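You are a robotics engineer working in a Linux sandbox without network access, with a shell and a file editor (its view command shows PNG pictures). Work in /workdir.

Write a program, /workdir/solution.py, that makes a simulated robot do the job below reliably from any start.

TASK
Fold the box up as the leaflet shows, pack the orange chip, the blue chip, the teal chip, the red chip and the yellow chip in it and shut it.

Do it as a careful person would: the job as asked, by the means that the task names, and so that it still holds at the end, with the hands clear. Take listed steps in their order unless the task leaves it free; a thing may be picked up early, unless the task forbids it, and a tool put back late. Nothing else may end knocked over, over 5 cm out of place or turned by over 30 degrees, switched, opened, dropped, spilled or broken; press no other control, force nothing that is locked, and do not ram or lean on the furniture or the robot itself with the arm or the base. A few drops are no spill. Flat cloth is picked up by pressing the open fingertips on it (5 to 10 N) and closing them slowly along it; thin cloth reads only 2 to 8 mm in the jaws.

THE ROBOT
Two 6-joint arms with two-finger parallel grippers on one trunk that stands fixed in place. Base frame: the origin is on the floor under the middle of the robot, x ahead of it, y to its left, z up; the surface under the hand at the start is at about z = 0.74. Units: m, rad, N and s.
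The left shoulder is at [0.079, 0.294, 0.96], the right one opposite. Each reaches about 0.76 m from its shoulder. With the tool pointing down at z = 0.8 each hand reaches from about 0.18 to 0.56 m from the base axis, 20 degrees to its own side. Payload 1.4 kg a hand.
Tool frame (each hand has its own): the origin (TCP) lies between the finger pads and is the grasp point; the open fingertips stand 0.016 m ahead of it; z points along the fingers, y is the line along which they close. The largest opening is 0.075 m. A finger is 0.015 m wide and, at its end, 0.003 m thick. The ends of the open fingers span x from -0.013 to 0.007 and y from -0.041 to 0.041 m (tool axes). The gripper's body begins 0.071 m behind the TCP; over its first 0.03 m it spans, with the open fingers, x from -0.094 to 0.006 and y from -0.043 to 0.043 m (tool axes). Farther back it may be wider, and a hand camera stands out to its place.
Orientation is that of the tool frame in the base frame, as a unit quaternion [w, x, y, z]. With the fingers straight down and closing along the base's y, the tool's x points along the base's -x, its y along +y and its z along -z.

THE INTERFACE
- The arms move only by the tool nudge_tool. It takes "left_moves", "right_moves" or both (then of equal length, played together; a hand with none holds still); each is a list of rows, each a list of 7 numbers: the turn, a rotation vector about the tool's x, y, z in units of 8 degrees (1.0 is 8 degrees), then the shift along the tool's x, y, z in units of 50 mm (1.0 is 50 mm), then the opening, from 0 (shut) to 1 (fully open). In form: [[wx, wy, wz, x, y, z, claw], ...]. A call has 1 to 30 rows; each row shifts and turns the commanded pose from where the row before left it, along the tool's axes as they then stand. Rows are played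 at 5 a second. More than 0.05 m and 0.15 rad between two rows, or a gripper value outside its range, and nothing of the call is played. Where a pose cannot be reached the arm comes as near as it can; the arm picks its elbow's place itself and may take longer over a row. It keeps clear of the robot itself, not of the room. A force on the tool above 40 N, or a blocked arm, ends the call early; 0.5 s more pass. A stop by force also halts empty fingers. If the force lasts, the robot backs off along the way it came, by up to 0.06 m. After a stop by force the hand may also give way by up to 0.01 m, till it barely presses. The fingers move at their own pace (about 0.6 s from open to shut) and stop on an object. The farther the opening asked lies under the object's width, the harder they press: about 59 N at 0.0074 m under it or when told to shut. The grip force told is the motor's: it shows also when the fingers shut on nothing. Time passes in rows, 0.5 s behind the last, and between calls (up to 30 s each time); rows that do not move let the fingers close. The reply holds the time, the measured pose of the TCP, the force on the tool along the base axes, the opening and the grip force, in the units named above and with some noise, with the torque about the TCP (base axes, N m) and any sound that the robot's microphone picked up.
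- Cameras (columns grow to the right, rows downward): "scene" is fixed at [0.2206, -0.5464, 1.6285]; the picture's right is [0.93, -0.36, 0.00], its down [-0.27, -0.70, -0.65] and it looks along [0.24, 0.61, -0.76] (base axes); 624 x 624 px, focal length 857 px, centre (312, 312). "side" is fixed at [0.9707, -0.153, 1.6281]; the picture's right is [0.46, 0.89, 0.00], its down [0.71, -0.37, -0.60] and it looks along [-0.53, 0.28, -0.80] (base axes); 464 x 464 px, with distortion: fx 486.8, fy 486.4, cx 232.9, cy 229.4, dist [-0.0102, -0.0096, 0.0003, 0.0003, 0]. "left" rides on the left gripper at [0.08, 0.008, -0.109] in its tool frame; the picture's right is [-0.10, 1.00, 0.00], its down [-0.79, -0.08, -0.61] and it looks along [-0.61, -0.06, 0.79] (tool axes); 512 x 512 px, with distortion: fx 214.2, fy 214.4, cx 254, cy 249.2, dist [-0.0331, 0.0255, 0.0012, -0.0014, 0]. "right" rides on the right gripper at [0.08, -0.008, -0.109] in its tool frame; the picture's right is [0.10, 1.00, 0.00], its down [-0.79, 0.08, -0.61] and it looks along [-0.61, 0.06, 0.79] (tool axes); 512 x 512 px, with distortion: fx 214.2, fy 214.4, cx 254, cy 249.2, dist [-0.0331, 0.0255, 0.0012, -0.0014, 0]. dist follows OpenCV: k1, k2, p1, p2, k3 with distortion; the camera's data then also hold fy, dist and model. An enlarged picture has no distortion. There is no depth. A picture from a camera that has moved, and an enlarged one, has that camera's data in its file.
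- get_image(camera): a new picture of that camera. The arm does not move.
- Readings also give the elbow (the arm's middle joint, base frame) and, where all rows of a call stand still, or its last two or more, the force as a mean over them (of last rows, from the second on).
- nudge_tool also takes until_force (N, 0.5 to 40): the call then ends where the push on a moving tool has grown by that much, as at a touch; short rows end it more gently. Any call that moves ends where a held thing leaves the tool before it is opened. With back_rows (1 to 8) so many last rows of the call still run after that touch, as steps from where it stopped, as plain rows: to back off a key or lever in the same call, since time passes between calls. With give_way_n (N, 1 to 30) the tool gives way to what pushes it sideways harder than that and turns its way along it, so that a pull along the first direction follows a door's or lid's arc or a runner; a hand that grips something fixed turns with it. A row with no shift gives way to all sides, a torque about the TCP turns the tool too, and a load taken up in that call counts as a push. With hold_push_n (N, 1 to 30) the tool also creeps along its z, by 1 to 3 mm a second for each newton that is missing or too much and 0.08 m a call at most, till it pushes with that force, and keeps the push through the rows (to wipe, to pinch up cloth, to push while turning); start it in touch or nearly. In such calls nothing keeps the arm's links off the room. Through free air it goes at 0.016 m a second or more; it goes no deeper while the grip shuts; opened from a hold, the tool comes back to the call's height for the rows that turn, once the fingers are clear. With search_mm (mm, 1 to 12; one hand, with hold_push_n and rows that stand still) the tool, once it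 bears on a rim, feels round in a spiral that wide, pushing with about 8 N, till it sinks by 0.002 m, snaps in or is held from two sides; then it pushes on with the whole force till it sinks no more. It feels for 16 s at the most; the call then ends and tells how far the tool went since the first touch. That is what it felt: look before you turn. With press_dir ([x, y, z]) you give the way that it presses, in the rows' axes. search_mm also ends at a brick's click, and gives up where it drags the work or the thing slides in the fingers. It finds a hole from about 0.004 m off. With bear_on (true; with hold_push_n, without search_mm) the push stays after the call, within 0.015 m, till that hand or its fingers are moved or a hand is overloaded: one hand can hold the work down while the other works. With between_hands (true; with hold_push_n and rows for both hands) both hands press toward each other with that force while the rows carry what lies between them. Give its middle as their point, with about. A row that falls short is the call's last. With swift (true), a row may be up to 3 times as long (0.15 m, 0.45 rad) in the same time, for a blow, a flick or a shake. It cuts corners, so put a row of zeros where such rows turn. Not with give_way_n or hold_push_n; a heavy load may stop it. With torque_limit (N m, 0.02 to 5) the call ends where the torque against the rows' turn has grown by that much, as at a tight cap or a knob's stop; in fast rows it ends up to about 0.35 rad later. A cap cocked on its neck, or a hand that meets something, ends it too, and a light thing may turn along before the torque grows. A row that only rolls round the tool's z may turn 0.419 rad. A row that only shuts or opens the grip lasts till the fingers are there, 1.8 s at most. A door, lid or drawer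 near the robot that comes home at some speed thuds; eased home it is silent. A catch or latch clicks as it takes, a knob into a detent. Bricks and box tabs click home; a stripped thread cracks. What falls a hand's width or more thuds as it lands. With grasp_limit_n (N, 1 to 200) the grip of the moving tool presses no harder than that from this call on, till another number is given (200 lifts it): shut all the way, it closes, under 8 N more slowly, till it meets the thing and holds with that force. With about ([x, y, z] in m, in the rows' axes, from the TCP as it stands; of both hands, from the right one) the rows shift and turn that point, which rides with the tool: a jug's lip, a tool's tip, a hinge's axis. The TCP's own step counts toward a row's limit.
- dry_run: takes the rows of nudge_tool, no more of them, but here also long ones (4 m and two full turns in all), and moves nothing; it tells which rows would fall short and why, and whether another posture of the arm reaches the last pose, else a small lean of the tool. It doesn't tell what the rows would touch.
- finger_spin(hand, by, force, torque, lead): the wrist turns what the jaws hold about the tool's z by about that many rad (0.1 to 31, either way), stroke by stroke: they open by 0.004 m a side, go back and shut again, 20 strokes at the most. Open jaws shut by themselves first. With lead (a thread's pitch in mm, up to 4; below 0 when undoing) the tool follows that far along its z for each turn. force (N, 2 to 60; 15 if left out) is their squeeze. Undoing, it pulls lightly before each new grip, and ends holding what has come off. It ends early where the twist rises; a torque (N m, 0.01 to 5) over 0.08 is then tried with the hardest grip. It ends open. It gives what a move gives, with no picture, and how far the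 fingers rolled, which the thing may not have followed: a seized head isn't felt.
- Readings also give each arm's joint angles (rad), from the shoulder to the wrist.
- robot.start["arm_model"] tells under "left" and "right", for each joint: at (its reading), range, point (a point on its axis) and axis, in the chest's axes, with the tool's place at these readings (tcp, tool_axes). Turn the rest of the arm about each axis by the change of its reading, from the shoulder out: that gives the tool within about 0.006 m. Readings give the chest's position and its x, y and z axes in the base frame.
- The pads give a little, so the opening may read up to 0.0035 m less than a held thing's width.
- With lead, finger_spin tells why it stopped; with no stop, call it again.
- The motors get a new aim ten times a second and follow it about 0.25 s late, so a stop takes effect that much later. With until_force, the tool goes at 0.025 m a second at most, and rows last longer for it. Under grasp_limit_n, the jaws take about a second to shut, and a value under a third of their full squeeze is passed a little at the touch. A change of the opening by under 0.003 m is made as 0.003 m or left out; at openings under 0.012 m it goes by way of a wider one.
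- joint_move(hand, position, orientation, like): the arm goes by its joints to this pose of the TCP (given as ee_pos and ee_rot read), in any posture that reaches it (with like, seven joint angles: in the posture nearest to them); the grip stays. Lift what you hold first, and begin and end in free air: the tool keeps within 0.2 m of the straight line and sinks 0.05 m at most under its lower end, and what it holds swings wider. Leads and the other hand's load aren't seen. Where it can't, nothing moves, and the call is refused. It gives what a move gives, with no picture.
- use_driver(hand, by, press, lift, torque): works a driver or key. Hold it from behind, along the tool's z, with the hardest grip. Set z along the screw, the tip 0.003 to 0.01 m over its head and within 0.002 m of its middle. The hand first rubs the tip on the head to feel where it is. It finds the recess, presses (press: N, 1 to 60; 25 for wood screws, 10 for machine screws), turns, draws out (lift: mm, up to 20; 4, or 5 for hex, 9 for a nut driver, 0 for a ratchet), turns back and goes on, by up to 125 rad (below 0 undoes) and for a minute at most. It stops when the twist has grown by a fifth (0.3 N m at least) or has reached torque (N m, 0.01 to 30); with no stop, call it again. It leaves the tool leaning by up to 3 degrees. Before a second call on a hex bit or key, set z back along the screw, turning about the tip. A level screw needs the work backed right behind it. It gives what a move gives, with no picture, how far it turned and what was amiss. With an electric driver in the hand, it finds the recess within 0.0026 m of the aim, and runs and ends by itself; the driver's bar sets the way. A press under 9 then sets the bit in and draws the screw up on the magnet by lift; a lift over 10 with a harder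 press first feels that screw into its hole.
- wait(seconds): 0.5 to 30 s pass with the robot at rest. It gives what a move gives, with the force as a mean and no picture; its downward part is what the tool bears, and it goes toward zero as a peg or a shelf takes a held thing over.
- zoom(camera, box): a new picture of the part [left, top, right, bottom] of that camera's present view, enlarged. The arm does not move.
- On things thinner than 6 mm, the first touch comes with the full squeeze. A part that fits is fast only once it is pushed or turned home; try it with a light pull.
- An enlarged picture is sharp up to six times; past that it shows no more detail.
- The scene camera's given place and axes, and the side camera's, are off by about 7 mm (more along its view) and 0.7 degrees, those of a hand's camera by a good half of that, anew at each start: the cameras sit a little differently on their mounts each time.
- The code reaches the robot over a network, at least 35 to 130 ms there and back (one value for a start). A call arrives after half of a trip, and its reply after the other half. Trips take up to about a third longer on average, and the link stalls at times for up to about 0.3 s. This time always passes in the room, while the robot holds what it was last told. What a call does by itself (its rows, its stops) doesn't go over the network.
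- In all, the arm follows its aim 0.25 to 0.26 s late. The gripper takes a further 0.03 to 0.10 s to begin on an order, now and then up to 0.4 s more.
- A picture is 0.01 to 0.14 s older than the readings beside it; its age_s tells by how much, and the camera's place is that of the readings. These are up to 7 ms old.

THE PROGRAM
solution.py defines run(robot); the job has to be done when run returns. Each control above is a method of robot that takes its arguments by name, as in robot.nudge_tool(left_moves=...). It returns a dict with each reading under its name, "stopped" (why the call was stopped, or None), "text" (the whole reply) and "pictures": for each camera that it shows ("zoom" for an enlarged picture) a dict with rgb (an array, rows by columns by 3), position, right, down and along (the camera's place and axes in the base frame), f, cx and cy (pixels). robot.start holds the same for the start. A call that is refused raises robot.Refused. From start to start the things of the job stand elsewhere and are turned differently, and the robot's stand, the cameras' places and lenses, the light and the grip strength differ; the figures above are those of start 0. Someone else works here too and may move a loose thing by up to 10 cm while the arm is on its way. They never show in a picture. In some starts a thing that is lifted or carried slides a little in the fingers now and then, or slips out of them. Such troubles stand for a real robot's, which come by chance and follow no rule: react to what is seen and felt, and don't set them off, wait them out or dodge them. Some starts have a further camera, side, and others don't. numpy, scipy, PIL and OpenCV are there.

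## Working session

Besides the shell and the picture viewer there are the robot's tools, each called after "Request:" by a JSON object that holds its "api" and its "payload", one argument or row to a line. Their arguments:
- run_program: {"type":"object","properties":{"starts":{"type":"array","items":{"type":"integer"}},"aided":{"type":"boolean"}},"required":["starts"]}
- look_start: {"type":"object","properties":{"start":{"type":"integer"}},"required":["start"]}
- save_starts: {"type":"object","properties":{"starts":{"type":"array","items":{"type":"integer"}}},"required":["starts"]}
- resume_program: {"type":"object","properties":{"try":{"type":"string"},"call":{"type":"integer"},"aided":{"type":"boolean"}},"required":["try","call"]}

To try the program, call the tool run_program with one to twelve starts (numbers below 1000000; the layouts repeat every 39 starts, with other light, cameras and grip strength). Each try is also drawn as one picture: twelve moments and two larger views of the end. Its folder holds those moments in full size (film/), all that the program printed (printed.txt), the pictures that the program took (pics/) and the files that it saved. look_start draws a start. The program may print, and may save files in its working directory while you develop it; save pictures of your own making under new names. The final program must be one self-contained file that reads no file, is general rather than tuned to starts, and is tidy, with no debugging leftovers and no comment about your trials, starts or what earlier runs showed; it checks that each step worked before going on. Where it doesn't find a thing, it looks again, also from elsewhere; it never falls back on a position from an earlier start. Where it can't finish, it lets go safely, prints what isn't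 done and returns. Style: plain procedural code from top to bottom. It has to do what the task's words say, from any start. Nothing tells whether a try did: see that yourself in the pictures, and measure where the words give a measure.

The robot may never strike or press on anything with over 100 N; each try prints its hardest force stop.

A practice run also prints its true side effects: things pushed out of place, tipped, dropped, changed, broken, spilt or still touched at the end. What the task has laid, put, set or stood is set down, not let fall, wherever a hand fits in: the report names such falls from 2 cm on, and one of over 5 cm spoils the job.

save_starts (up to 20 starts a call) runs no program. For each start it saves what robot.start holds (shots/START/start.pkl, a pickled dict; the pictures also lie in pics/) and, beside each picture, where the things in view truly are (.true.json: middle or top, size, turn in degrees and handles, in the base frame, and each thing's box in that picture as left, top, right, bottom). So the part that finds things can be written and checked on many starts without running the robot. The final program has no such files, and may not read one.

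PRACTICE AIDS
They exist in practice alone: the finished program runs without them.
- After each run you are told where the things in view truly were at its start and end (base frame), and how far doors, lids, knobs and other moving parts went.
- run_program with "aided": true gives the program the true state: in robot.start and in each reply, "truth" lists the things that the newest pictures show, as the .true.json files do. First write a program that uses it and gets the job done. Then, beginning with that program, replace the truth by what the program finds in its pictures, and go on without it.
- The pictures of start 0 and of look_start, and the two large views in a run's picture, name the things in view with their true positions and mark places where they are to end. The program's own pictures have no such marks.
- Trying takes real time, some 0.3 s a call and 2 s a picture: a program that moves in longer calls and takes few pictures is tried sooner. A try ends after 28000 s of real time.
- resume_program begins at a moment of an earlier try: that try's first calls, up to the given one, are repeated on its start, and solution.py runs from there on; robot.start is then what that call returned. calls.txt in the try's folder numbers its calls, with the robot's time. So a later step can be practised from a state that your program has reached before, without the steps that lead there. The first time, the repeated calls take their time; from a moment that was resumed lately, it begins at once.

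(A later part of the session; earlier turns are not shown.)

```bash
cd /workdir/src; cat e_pack.py
```

```text
# ---------------------------------------------------------------- packing

# Where the chips go on the box's floor, in their order: the back row first, then the front row.
SPOTS = {"orange": (-0.044, 0.034), "blue": (0.044, 0.034), "teal": (0, 0.034), "red": (-0.033, -0.022), "yellow": (0.033, -0.022)}


def chip_grip(point, heading, dz=0.0):
    """The right hand's pose for a chip whose underside has its middle at point."""
    return tip_at(point + (0.006 + dz) * UP, tool_axes(heading, D(far_pitch(point, 36))), (0.003, 0, TIP))


def make_room():
    """Push the first two chips apart by opening the jaws between them."""
    T = chip_grip(apply(BOX["pose"], (*SPOTS["teal"], CARD / 2)), yaw_of(BOX["pose"]) + math.pi / 2)
    hover("right", T, 0.02, 0.062)
    settle("right", lifted(T, 0.025))
    move("right", [T] * 2)
    move("right", [T] * 6, np.linspace(0.02, 0.057, 6))
    hover("right", T, 0.05, 0.062)


def put_chip(colour, chip):
    point = chip[:3, 3]
    headings = sorted((yaw_of(chip) + k * math.pi / 2 for k in range(4)), key=lambda a: -math.cos(a - radial("right", point) - 0.2))
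    rise("right", 0.062)
    heading = next((a for a in headings[:3] if can_go("right", [chip_grip(point, a, 0.06), chip_grip(point, a, -0.003)])), None)
    if heading is None:
        raise Stuck(f"the {colour} chip is out of reach")
    T = chip_grip(point, heading)
    hover("right", T, 0.07, 0.062)
    settle("right", lifted(T, 0.025))
    move("right", [T] * 2)
    move("right", [T] * 4, 0, grasp_limit_n=200)
    if abs(read_gap("right") - CHIP_WIDTH) > 0.005:
        raise Blocked("the fingers missed the chip")
    inside = in_box(point)
    move("right", lifted(T, TABLE + (0.054 if inside else 0.036) - point[2]), step=0.008, holding=True)
    # The chip travels low, and rises only to cross the front wall.
    T = chip_grip(apply(BOX["pose"], (*SPOTS[colour], CARD / 2)), yaw_of(BOX["pose"]) + math.pi / 2, 0.0005)
    if not inside:
        ahead = shifted(T, BOX["pose"][:3, 1] * (-0.125 - SPOTS[colour][1]))
        move("right", lifted(ahead, 0.033), holding=True)
        settle("right", lifted(ahead, 0.051), holding=True)
    settle("right", lifted(T, 0.05), holding=True)
    settle("right", lifted(T, 0.02), holding=True)
    move("right", [T] * 3, holding=True)
    move("right", [T] * 3, 0.055)
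    hover("right", T, None, 0.062)


def pack(colour):
    for _ in range(4):
        if colour == "teal":
            attempt(make_room)
        attempt(put_chip, colour, find_chip(colour))
        chip = sight_chip(look(hand="right"), colour, BOX["pose"][:3, 3], 0.06)
        if chip is not None and in_box(chip[:3, 3], 0.015):
            return
    raise Stuck(f"the {colour} chip is not in the box")


# ---------------------------------------------------------------- shutting

PRESSER, BRACE, PUSHER = (0.006, -0.035, TIP), (0.006, 0.035, TIP), (-0.003, 0, TIP)


def on_lid(back, lid, along=0.066, lean=None):
    """The left hand with one fingertip on the lid, along from its crease; on a low lid the other one braces the back wall."""
    face = panel_frames(BOX["pose"], {"back wall": back, "lid": lid})["lid"]
    point = (apply(face, (0, 0.114 + along, -CARD / 2)) if back + lid >= 90
             else apply(face, (0, 0.2422, -CARD / 2)) - (0.128 - along) * UP)
    lean = lean or np.interp(lid, (50, 64, 78, 90), (32, 35, 26, 22))
    return tip_at(point, tool_axes(yaw_of(BOX["pose"]), D(28), -D(lean)), PRESSER)


def in_front(y, z):
    """The right hand as a flat pusher, with the edge of its shut fingers along the front wall."""
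    return BOX["pose"] @ tip_at(np.array([0, y, z]), tool_axes(math.pi / 2, D(52)) @ turn(UP * math.pi / 2), PUSHER)


def in_box_frame(hand, point):
    return apply(inverse(BOX["pose"]) @ true_pose(hand), point)


def lower_lid():
    """The right hand keeps the box from sliding while the left raises the back wall and brings the lid most of the way down."""
    hover("right", in_front(-0.095, 0.022), 0, 0.062)
    settle("right", in_front(-0.085, 0.022))
    move("right", in_front(-0.072, 0.022))
    # A lid that is bent already is pushed next to its crease, or its wings would come down on the ears.
    back, lid = BOX["angles"]["back wall"], BOX["angles"]["lid"]
    back, lid, along, lean = (back + lid, 0, 0.1, 32) if lid < 15 else (back, min(lid, 56), 0.006, 12)
    behind = shifted(on_lid(back, lid, along, lean), BOX["pose"][:3, 1] * 0.018)
    move("left", lifted(behind, 0.04), 0.07)
    settle("left", behind)
    move("left", [on_lid(a, lid, along, lean) for a in np.linspace(back, 90, 8)])
    move("left", [on_lid(90, lid + 4 * t, along + (0.066 - along) * t, lean + (32 - lean) * t) for t in (0.3, 0.6, 1, 1)])
    move("left", [on_lid(90, a) for a in (10, 18, 26, 34, 42, 50, 56, 61, 64) if a > lid + 4])


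def tuck_flap(deeper):
    """The right hand bends the flap in while the lid is still high, then both hands go down. Tells whether the flap is inside."""
    def held():
        """How far the box has given way, and the lid's angle, by where the left hand's fingertips are."""
        slack, (_, y, z) = in_box_frame("left", BRACE)[1] - 0.0705, in_box_frame("left", PRESSER)
        return slack, math.degrees(math.atan2(0.069 + slack - y, z - 0.0465))

    def push(flap):
        slack, lid = held()
        _, y, z = apply(panel_frames(np.eye(4), {"back wall": 90, "lid": lid, "flap": flap})["flap"], (0, 0.2652, -CARD / 2))
        T = in_front(y + slack - 0.001 + deeper * (flap > 90), max(z - 0.002, 0.054))
        move("right", [T] * 2, step=0.008)
        correct("right", T, 0.7)

    move("left", [on_lid(90, 64)] * 2)
    move("right", in_front(-0.105, in_box_frame("right", PUSHER)[2] + 0.005))
    for _ in range(2):
        correct("left", on_lid(90, 64), 0.7)
        move("left", [on_lid(90, 64)] * 2)
    move("right", in_front(-0.105, 0.1))
    for flap in (30, 45, 60, 75, 90, 102, 112, 118):
        push(flap)
    for lid in np.arange(66, 84, 2.5):
        if held()[1] < 75:
            move("left", [on_lid(90, lid)] * 2, load=(2 * UP, PRESSER))
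            push(118)
    move("left", [on_lid(90, 82)] * 3, load=(6 * UP, PRESSER))
    ARMS["left"]["trim"], ARMS["right"]["trim"] = ARMS["left"]["bias"], ARMS["right"]["bias"]
    return held()[1] > 78


def leave_lid(T):
    move("left", [shifted(T, z * (UP + BOX["pose"][:3, 1] / 2)) for z in (0, 0.005, 0.01, 0.02, 0.03, 0.05, 0.08)])


def close_lid():
    try:
        lower_lid()
        if not any(tuck_flap(deeper) for deeper in (0, 0.003, 0.005)):
            raise Blocked("the flap does not go in")
    except Blocked:
        if true_pose("left")[2, 3] < TABLE + 0.13:
            leave_lid(true_pose("left"))
        raise
    finally:
        # The right hand may stand under the flap, so it backs out before it rises.
        move("right", in_front(-0.115, in_box_frame("right", PUSHER)[2] + 0.015))
    move("left", [on_lid(90, lid) for lid in (85, 88, 90, 90)], load=(10 * UP, PRESSER))
    wait(20)
    leave_lid(on_lid(90, 90))


def shut():
    for _ in range(3):
        attempt(close_lid)
        park("left")
        BOX["angles"].update(GUESSES[-1])
        look("back wall", "lid", "flap", hand="right")
        if BOX["angles"]["back wall"] > 80 and BOX["angles"]["lid"] > 84:
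            return
    raise Stuck("the lid does not stay shut")


# ---------------------------------------------------------------- the job

# Where the box is put for each step, so that the hands reach it: x, y, its turn in degrees, and the room it needs in front.
FOR_SIDES = (0.375, 0.4, -45, 0.17)
FOR_FRONT_EARS = (0.4, 0.28, 22, 0.19)
FOR_FRONT_WALL = (0.345, 0.235, 22, 0.135)
FOR_RIGHT_WING = (0.35, 0.228, 18, 0.075)
FOR_LEFT_WING = (0.35, 0.245, -28, 0.075)
FOR_BACK_WALL = (0.39, 0.25, 0, 0.075)
FOR_PACKING = (0.374, 0.19, -25, 0.072)


def clear_of_board(station):
    """The station's pose, swung about the left shoulder as far as it takes to keep off the chips' board."""
    x, y, degrees, room = station
    front = [(across, -ahead, 0) for across in np.linspace(-0.1, 0.1, 11) for ahead in (room, room - 0.03)]
    poses = [hinge(SHOULDER["left"], UP, D(swing)) @ flat_pose(x, y, D(degrees)) for swing in range(25)]
    return next((pose for pose in poses if not on_board(apply(pose, front))), poses[-1])


def fold_sides():
    if max(BOX["angles"]["left side"], BOX["angles"]["right side"]) < 76:
        name, station = first_side()
        bring(station, 0.025, how=slide)
        curl(name, 0.045, 79, 150, station)
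    station = clear_of_board(FOR_SIDES)
    bring(station)
    curl(min(("left side", "right side"), key=BOX["angles"].get), 0.045, 79, 150, station)


def fold_ears():
    for end, station in (("back", FOR_SIDES), ("front", FOR_FRONT_EARS)):
        station = clear_of_board(station)
        bring(station)
        fold_ear(f"right {end} ear", station)
        fold_ear(f"left {end} ear", station)
    for name in ("right side", "left side"):
        attempt(square_up, name)
        look(name)


def fold_front_wall():
    def wrapped():
        return BOX["angles"]["front wall"] > 78 and BOX["angles"]["wall top"] + BOX["angles"]["inner wall"] > 150

    pushes = [(25, 28), (40, 32), (14, 32), (200, 34)]
    for _ in range(7):
        if not wrapped():
            if BOX["angles"]["front wall"] < 12:
                BOX["angles"].update({"wall top": BOX["angles"]["wall top"] + BOX["angles"]["inner wall"], "inner wall": 0})
                curl("wall top", 0.0483, 64, 135, clear_of_board(FOR_FRONT_EARS))
            bring(clear_of_board(FOR_FRONT_WALL))
            park("left")
            by_left = BOX["pose"]
            look("front wall", hand="right")
            apart = twist_of(inverse(BOX["pose"]) @ by_left)
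            if np.linalg.norm(apart[3:]) < 0.015:
                BOX["pose"] = BOX["pose"] @ twist(apart / 2)
            NOW["clicks"] = 0
            attempt(wrap_wall)
            park("right")
        elif pushes:
            attempt(seat_tabs, *pushes.pop(0))
        look("front wall", "wall top", "inner wall")
        if wrapped() and NOW["clicks"] >= 2:
            BOX.update(wrapped=True, angles={**BOX["angles"], **WRAPPED})
            return
    raise Stuck("the tabs did not click into their slots" if wrapped() else "the front wall does not stay wrapped")


def crease_lid():
    curl("right wing", 0.037, 86, 155, clear_of_board(FOR_RIGHT_WING))
    curl("left wing", 0.037, 86, 155, clear_of_board(FOR_LEFT_WING))
    # The flap is left short of square: its spring against the inner wall is what holds the lid shut.
    curl("flap", 0.0366, 55, 112, clear_of_board(FOR_BACK_WALL))


def fold_back_wall():
    raise_back(clear_of_board(FOR_BACK_WALL))


def ready_to_pack():
    bring(clear_of_board(FOR_PACKING))
    park("left", 0.16)
    look(hand="right")


def persist(step, *args):
    """Run a step; where a move between its checked parts is stopped, clear the hands and take the step up again."""
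    for _ in range(3):
        try:
            return step(*args)
        except Blocked:
            clear_hands()
    return step(*args)


def clear_hands():
    for hand in ("right", "left"):
        attempt(let_go, hand)
        attempt(park, hand, 0.16)


def run(robot):
    wake(robot)
    steps = [("find the blank", calibrate), ("find the chips", find_board), ("fold the sides", fold_sides), ("fold the ears", fold_ears),
             ("fold the front wall", fold_front_wall),
             ("crease the wings and the flap", crease_lid), ("raise the back wall", fold_back_wall),
             ("put the box ready", ready_to_pack), *[(f"pack the {colour} chip", pack, colour) for colour in SPOTS], ("shut the lid", shut)]
    for done, (_, step, *args) in enumerate(steps):
        try:
            persist(step, *args)
        except (Stuck, Blocked, robot.Refused) as trouble:
            print(f"Stopped: {trouble}. Not done: {', '.join(name for name, *_ in steps[done:])}.")
            break
    else:
        print("The box is folded, packed and shut.")
    clear_hands()
```

```bash
cd /workdir/src; cat c_cam.py c_to_look.py c_see_chips.py
```

```text
# ---------------------------------------------------------------- cameras

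def camera_pose(pic):
    u, _, vt = np.linalg.svd(np.array([pic["right"], pic["down"], pic["along"]], float).T)
    return frame(u @ vt, pic["position"])


def project(pic, points):
    """Column and row of points that are given in the camera's own axes."""
    x, y = (points[..., k] / np.maximum(points[..., 2], 1e-3) for k in (0, 1))
    if "dist" in pic:
        k1, k2, p1, p2, k3 = pic["dist"]
        x, y = np.clip(x, -2, 2), np.clip(y, -2, 2)
        r2 = x * x + y * y
        g = 1 + r2 * (k1 + r2 * (k2 + r2 * k3))
        x, y = x * g + 2 * p1 * x * y + p2 * (r2 + 2 * x * x), y * g + p1 * (r2 + 2 * y * y) + 2 * p2 * x * y
    return np.stack([pic["cx"] - 0.5 + pic["f"] * x, pic["cy"] - 0.5 + pic.get("fy", pic["f"]) * y], -1)


def wake(robot):
    NOW.update(robot=robot, reply=robot.start, clicks=0)
    for hand in SHOULDER:
        mount = inverse(read_pose(hand)) @ camera_pose(robot.start["pictures"][hand])
        ARMS[hand] = dict(aim=read_pose(hand), gap=OPEN, trim=np.zeros(6), bias=np.zeros(6), offsets=np.zeros(6),
                          shift=np.eye(4), level=0.0, unsure=False, mount=mount, told_mount=mount)


def hand_camera(hand, q):
    """Where the hand's camera really is, for joint angles that include the sag."""
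    arm = ARMS[hand]
    return arm["shift"] @ fk(hand, q + arm["offsets"])[0] @ arm["mount"]


def view_pose(hand, target, distance, heading, pitch, lean=0.0):
    """The tool pose from which the hand's camera sees target well above the fingertips."""
    R, mount = tool_axes(heading, pitch, lean), ARMS[hand]["mount"]
    return frame(R, target - R @ (mount[:3, 3] + distance * mount[:3, :3] @ unit((0, -0.42, 1))))


def take_view(hand, points):
    """An enlarged picture of these points by the hand's camera, with the camera's calibrated pose."""
    arm, whole = ARMS[hand], NOW["robot"].start["pictures"][hand]
    size = len(whole["rgb"])
    uv = np.clip(project(whole, apply(inverse(true_pose(hand) @ arm["mount"]), points)), 0, (size, 0.62 * size))
    half = int(np.clip(np.ptp(uv, axis=0).max() / 2, 45, size / 2))
    u, v = (int(k) for k in np.clip((uv.min(0) + uv.max(0)) / 2, half, size - half))
    pic = NOW["robot"].zoom(camera=hand, box=[u - half, v - half, u + half, v + half])["pictures"]["zoom"]
    q = ik(hand, camera_pose(pic) @ inverse(arm["told_mount"]))
    q = q + sag(*fk(hand, q))
    return prepare(dict(pic, hand=hand, joints=q, pose=hand_camera(hand, q), mount=arm["mount"]))


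def view_from_above(hand, target, reach, turned=0, height=0.11):
    """Put the hand's camera over target and enlarge what lies within reach of it; turned is from the radial."""
    rise(hand)
    for share in (1, 0.7, 0.4, 0):
        for extra in (0, 10, -10, 20, -20, 30):
            out, swing = D(np.clip((radius(hand, target) - 0.38) * 110, -17, 28) + extra), turned * share
            poses = [view_pose(hand, target, d, radial(hand, target) + swing, D(12) + out * math.cos(swing), -out * math.sin(swing))
                     for d in np.arange(0.05 + 1.6 * reach, 0.7, 0.02)]
            T = next((T for T in poses if T[2, 3] > TABLE + TIP + height), poses[-1])
            if margin(hand, T) > 0.1 and T[0, 3] > 0.24 and T[1, 3] * np.sign(SHOULDER[hand][1]) > -0.2 and can_go(hand, [T]):
                move(hand, [T] * 3, OPEN)
                return take_view(hand, target + [(1.15 * reach * math.cos(a), 1.15 * reach * math.sin(a), 0) for a in np.arange(8) * math.pi / 4])
    raise Blocked(f"the {hand} camera finds no place to look from")
# ---------------------------------------------------------------- calibrating and looking

def find_blank():
    """Look over the table's left half, from one place after another, until the flat blank shows."""
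    for x, y, turned in ((0.42, 0.22, 0), (0.42, 0.1, -0.5), (0.42, 0.33, 0.6), (0.55, 0.25, 0), (0.42, 0.45, 0)):
        view = attempt(view_from_above, "left", np.array([x, y, TABLE]), 0.23, turned, 0.16)
        fit = view and fit_blank(view, flat_pose(x, y - MIDDLE[1], 0), 0.2, 180)
        if fit:
            BOX["pose"] = shifted(fit["pose"], (view["pose"] - fit["view"]["pose"])[:3, 3] * (1, 1, 0))
            return
    raise Stuck("the blank is not to be seen")


def survey_poses(hand, count):
    """Tool poses of all sorts from which the hand's camera sees the flat blank, in an order that keeps the ways short."""
    rng, poses = np.random.default_rng(len(hand) + count), []
    for k in range(4000):
        target = apply(BOX["pose"], (rng.uniform(-0.06, 0.06), rng.uniform(-0.06, 0.16), 0))
        wide = k / 4000
        T = view_pose(hand, target, rng.uniform(0.24, 0.34 + 0.6 * wide), radial(hand, target) + rng.uniform(-1.5, 1.5),
                      rng.uniform(-0.35, 0.7), rng.uniform(-0.65, 0.65))
        if 0.09 < T[2, 3] - TABLE < 0.26 and 0.29 < T[0, 3] < 0.5 and abs(T[1, 3] - SHOULDER[hand][1]) < 0.45 and margin(hand, T) > 0.2:
            poses.append(T)
        if len(poses) == count:
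            break
    return sorted(poses, key=lambda T: ik(hand, T)[5])


def fit_arms(sightings):
    """Fit both arms' joint offsets, camera mounts and stands, and the blank's place, to the cameras' sightings of the blank."""
    start = BOX["pose"]
    spread = np.r_[np.tile(np.r_[np.radians([0.7, 0.5, 0.5, 2, 2, 2, 0.3, 0.3, 0.3]), [0.003] * 3, 0.005, 0.005], 2), 0.1, 0.1, 0.3]

    def errors(x):
        x = x * spread
        for hand, own in zip(SHOULDER, (x[:14], x[14:28])):
            ARMS[hand].update(offsets=own[:6], mount=ARMS[hand]["told_mount"] @ twist(own[6:12]), shift=frame(p=(*own[12:], 0)))
        BOX["pose"] = start @ flat_pose(*x[28:], z=0)
        return np.array([weight @ twist_of(inverse(BOX["pose"] @ seen) @ hand_camera(hand, q)) for hand, q, seen, weight in sightings])

    def robust(x):
        e = errors(x)
        size = np.sum(e * e, 1, keepdims=True) / 12 + 1e-9
        return np.r_[(e * np.sqrt(np.log1p(size) / size)).ravel(), x]

    x = least_squares(lambda x: np.r_[errors(x).ravel() * 0.3, x], np.zeros(31), max_nfev=6).x
    return np.linalg.norm(errors(least_squares(robust, x, max_nfev=12).x), axis=1)


def sight_blank(hand, count, sightings):
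    for T in survey_poses(hand, count):
        if can_go(hand, [T]):
            move(hand, [T] * 3, OPEN)
            view = take_view(hand, apply(BOX["pose"], OUTLINE * 1.15))
            fit = fit_blank(view, BOX["pose"], 0.07, 12)
            if fit:
                noise = np.linalg.inv(fit["information"][:6, :6]) + np.diag(np.repeat([D(0.12), 0.0006], 3) ** 2)
                sightings.append((hand, view["joints"], inverse(fit["pose"]) @ fit["view"]["pose"], np.linalg.cholesky(np.linalg.inv(noise)).T))
                if sum(s[0] == hand for s in sightings) in (1, 2, 4):
                    fit_arms(sightings)
    park(hand)


def calibrate():
    """Find the blank, and learn from views of it where the hands and their cameras really are."""
    for _ in range(3):
        park("right")
        find_blank()
        park("left")
        sightings = []
        for hand, count in (("left", 10), ("right", 14), ("left", 6)):
            sight_blank(hand, count, sightings)
        if len(sightings) >= 12:
            errors, hands = fit_arms(sightings), np.array([s[0] for s in sightings])
            if all((errors[hands == hand] < 6).sum() >= max(6, 0.75 * (hands == hand).sum()) for hand in SHOULDER):
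                return
    raise Stuck("the hands' cameras do not agree on the blank")


def viewpoints(hand, names):
    """Where to aim for these creases, and the turns from the radial to look from: first across the crease, then unlike that."""
    target = apply(BOX["pose"], (0, 0.03, 0.01))
    if not names:
        return target, [0, 0.6, -0.6, 0]
    crease = apply(panel_frames(BOX["pose"], BOX["angles"])[names[0]], PANELS[names[0]][1])
    target = target + 0.7 * (crease - target)
    if hand == "right" or "ear" in names[0]:
        return target, [0, 0.6, -0.6, 0]
    across = {turned: math.cos(radial(hand, target) + turned - yaw_of(crease_frame(names[0], BOX["pose"]))) for turned in (0, 0.5, -0.5, 1, -1)}
    first = max(across, key=lambda turned: abs(across[turned]) + 0.25 * (across[turned] < 0) - 0.25 * abs(turned))
    return target, [first] + sorted(across, key=lambda turned: -abs(across[turned] - across[first]) - 0.2 * abs(turned - first))[:3]


def look(*names, hand="left"):
    """Bring the box's pose and these creases' angles up to date, looking again from elsewhere in doubt. Gives the last view."""
    height, fits = 0.11 if BOX["angles"]["back wall"] < 10 and "back wall" not in names else 0.17, []
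    for k in range(4):
        target, turns = viewpoints(hand, names)
        view = attempt(view_from_above, hand, target, 0.19 if fits or k == 0 else 0.28, turns[k], height)
        found = view and fit_box(view, names)
        if not found:
            continue
        doubt = np.linalg.norm((found["pose"] - BOX["pose"])[:3, 3]) > 0.05 or found["share"] < 0.56
        fits.append(found)
        fit, lead = fit_creases(fits, names) if names else (found, math.inf)
        BOX["pose"] = fit["pose"]
        if not doubt and lead > 10 or len(fits) == 3:
            break
    if not fits:
        raise Stuck("the box is not to be seen")
    BOX["angles"] = fit["angles"]
    return fit["view"]


def find_board():
    """Find the chips, and under them their board."""
    middle = np.array([0.42, -0.08, TABLE + BOARD_HEIGHT + CHIP_HEIGHT])
    for turned in (0, 0.5, -0.5, 0):
        view = view_from_above("right", middle, 0.24, turned)
        seen = squares(view, flat_pose(*middle[:2], 0, middle[2]), 0.26, np.radians(range(0, 90, 6)), 0.002)
        seen = {colour: pose[:3, 3] for colour, (worth, pose) in seen.items() if worth > 0.28}
        CHIPS.update(seen)
        if seen:
            middle = np.median(list(seen.values()), 0)
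            BOARD["pose"], share = fit_board(view, middle)
            if len(seen) == len(HUES) and share > 0.4:
                break
    park("right")
    if not BOARD:
        raise Stuck("the chips are not to be seen")


def find_chip(colour):
    """The pose of a chip's underside: from close by where it was last seen, else from farther off and from other sides."""
    places = [(CHIPS.get(colour, BOARD["pose"][:3, 3]), 0.13, 0), (BOARD["pose"][:3, 3], 0.24, 0.5), (BOX["pose"][:3, 3], 0.2, 0),
              (BOARD["pose"][:3, 3], 0.24, -0.5), (np.array([0.42, 0.05, TABLE]), 0.28, 0), (np.array([0.42, -0.3, TABLE]), 0.28, 0)]
    for middle, reach, turned in places:
        for _ in range(2):
            view = attempt(view_from_above, "right", middle, reach, turned, 0.11 if middle[1] < 0.1 else 0.17)
            chip = view and sight_chip(view, colour, middle, reach)
            if chip is None:
                break
            CHIPS[colour] = chip[:3, 3]
            if reach < 0.15 or in_box(CHIPS[colour]):
                return chip
            middle, reach = CHIPS[colour], 0.13
    raise Stuck(f"the {colour} chip is not to be seen")
# ---------------------------------------------------------------- seeing the chips

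CHIP_WIDTH, CHIP_HEIGHT = 0.05, 0.016
BOARD_HALF, BOARD_HEIGHT = np.array([0.09, 0.13]), 0.009
HUES = {"red": 4, "orange": 25, "yellow": 44, "teal": 173, "blue": 207}
BOARD = {}
CHIPS = {}


def in_box(point, border=0.0):
    x, y, _ = apply(inverse(BOX["pose"]), point)
    return abs(x) < 0.095 - border and abs(y) < 0.064 - border


def on_board(points):
    """The share of these points that lie over the chips' board."""
    return (abs(apply(inverse(BOARD["pose"]), points)[:, :2]) < BOARD_HALF).all(1).mean()


def bed(point):
    """The height of the underside of a chip that lies here."""
    if in_box(point):
        return TABLE + CARD
    return TABLE + BOARD_HEIGHT * min(1, 1.4 * on_board([point + (x, y, 0) for x in (-0.02, 0, 0.02) for y in (-0.02, 0, 0.02)]))


def colour_numbers(rgb):
    """For each pixel the place in HUES of its colour, or -1. Bright light bleaches orange and yellow toward higher hues."""
    hue, saturation, value = cv2.split(cv2.cvtColor(rgb / 255, cv2.COLOR_RGB2HSV))
    hue = hue - 28 * (0.8 - saturation) * ((hue > 16) & (hue < 90))
    off = abs((hue[..., None] - np.float32(list(HUES.values())) + 180) % 360 - 180)
    nearest = off.argmin(2)
    least = np.where(value > 0.93, np.take((0.3, 0.28, 0.1, 0.2, 0.2), nearest), np.take((0.4, 0.54, 0.42, 0.3, 0.3), nearest))
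    return np.where((off.min(2) < 20) & (saturation > least), nearest, -1)


def squares(view, plane, reach, yaws, step):
    """For each colour, the worth and the pose of the square on this plane that looks most like a chip's top."""
    n, half = round((reach + CHIP_WIDTH) / step), round(CHIP_WIDTH / 2 / step)
    grid = np.dstack([*np.meshgrid(*[np.arange(-n, n + 1) * step] * 2), np.zeros((2 * n + 1,) * 2)])
    uv = np.float32(project(view, apply(inverse(view["pose"]) @ plane, grid)))
    frames = np.array(list(panel_frames(BOX["pose"], BOX["angles"]).values()))
    shown = ~hidden(apply(plane, grid).reshape(-1, 3), view["pose"][:3, 3], frames).reshape(grid.shape[:2])
    shown = shown * cv2.remap(np.float32(view["free"]), uv, None, cv2.INTER_NEAREST)
    rgb = cv2.remap(cv2.GaussianBlur(np.float32(view["rgb"]), (0, 0), 0.8), uv, None, cv2.INTER_LINEAR)
    top = np.float32(np.dstack([rgb * shown[..., None], shown]))
    edge, length = max(1, round(0.002 / step)), half // 3 * 2 + 1

    def mean(picture, size):
        total = cv2.blur(picture, size)
        rgb = total[..., :3] / (total[..., 3:] + 1e-6)
        return rgb, np.log(abs(rgb) + 10) @ np.float32([[0.15, 1.3, 0], [0.15, -1.3, 1], [0.15, 0, -1]]), total[..., 3]

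    best = {}
    for yaw in yaws:
        picture = cv2.warpAffine(top, cv2.getRotationMatrix2D((n, n), math.degrees(yaw), 1), top.shape[:2])
        rgb, middle, filled = mean(picture, (2 * (half - edge) + 1,) * 2)
        total = count = 0
        for axis in (0, 1):
            _, strip, whole = mean(picture, (length, edge)[::1 - 2 * axis] if edge % 2 else (length, edge + 1)[::1 - 2 * axis])
            for side in (1, -1):
                def at(values, inset, along):
                    return np.roll(values, (side * (half - inset), along), (axis, 1 - axis))

                for along in (-half * 3 // 5, 0, half * 3 // 5):
                    inner, good = at(strip, edge, along), np.minimum(at(whole, edge, along), at(whole, -edge, along)) > 0.9
                    contrast, uneven = (np.linalg.norm(inner - other, axis=2) for other in (at(strip, -edge, along), middle))
                    total, count = total + good * (np.sqrt(np.minimum(contrast, 0.6)) - 1.5 * np.minimum(uneven, 0.6)), count + good
        worth, numbers = np.where(filled > 0.45, total / (0.7 * count + 3.6), -1), colour_numbers(rgb)
        for k, colour in enumerate(HUES):
            own = np.where(numbers == k, worth, -1)
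            v, u = np.unravel_index(own.argmax(), own.shape)
            if own[v, u] > best.get(colour, (0,))[0]:
                best[colour] = (own[v, u], plane @ flat_pose(0, 0, yaw, 0) @ frame(p=grid[v, u]))
    return best


def sight_chip(view, colour, near, reach):
    """The pose of this chip's underside, if the view shows it within reach of near. Bare wood and card can pass for a dull orange."""
    pose = flat_pose(*near[:2], 0)
    for reach, yaws, step in ((reach, range(0, 90, 6), 0.002), (0.014, range(-6, 7, 3), 0.002), (0.003, range(-3, 4), 0.001)):
        pose[2, 3] = bed(pose[:3, 3]) + CHIP_HEIGHT
        worth, pose = squares(view, pose, reach, np.radians(yaws), step).get(colour, (0, pose))
    return lifted(pose, -CHIP_HEIGHT) if worth > {"orange": 0.3, "yellow": 0.25, "red": 0.2}.get(colour, 0.12) else None


def fit_board(view, middle):
    """The pose of the board that lies about here, and the share of its outline that shows on edges."""
    corners = np.array([(1, -1, 0), (1, 1, 0), (-1, 1, 0), (-1, -1, 0)]) * np.r_[BOARD_HALF, 0]
    sides = np.roll(corners, -1, 0) - corners
    points, along = np.concatenate([corners + t * sides for t in np.arange(0.025, 1, 0.05)]), np.tile(sides * 4, (20, 1))

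    def outline(pose):
        return apply(pose, points), along @ pose[:3, :3].T

    start = flat_pose(*middle[:2], 0, TABLE + BOARD_HEIGHT)
    poses = search(view, *outline(start), start, 0.07, 90, 1, 6)
    shares = [read_map(view, 1, *pixels(view, *outline(pose))).mean() / 0.7 for pose in poses]
    return poses[int(np.argmax(shares))], max(shares)
```

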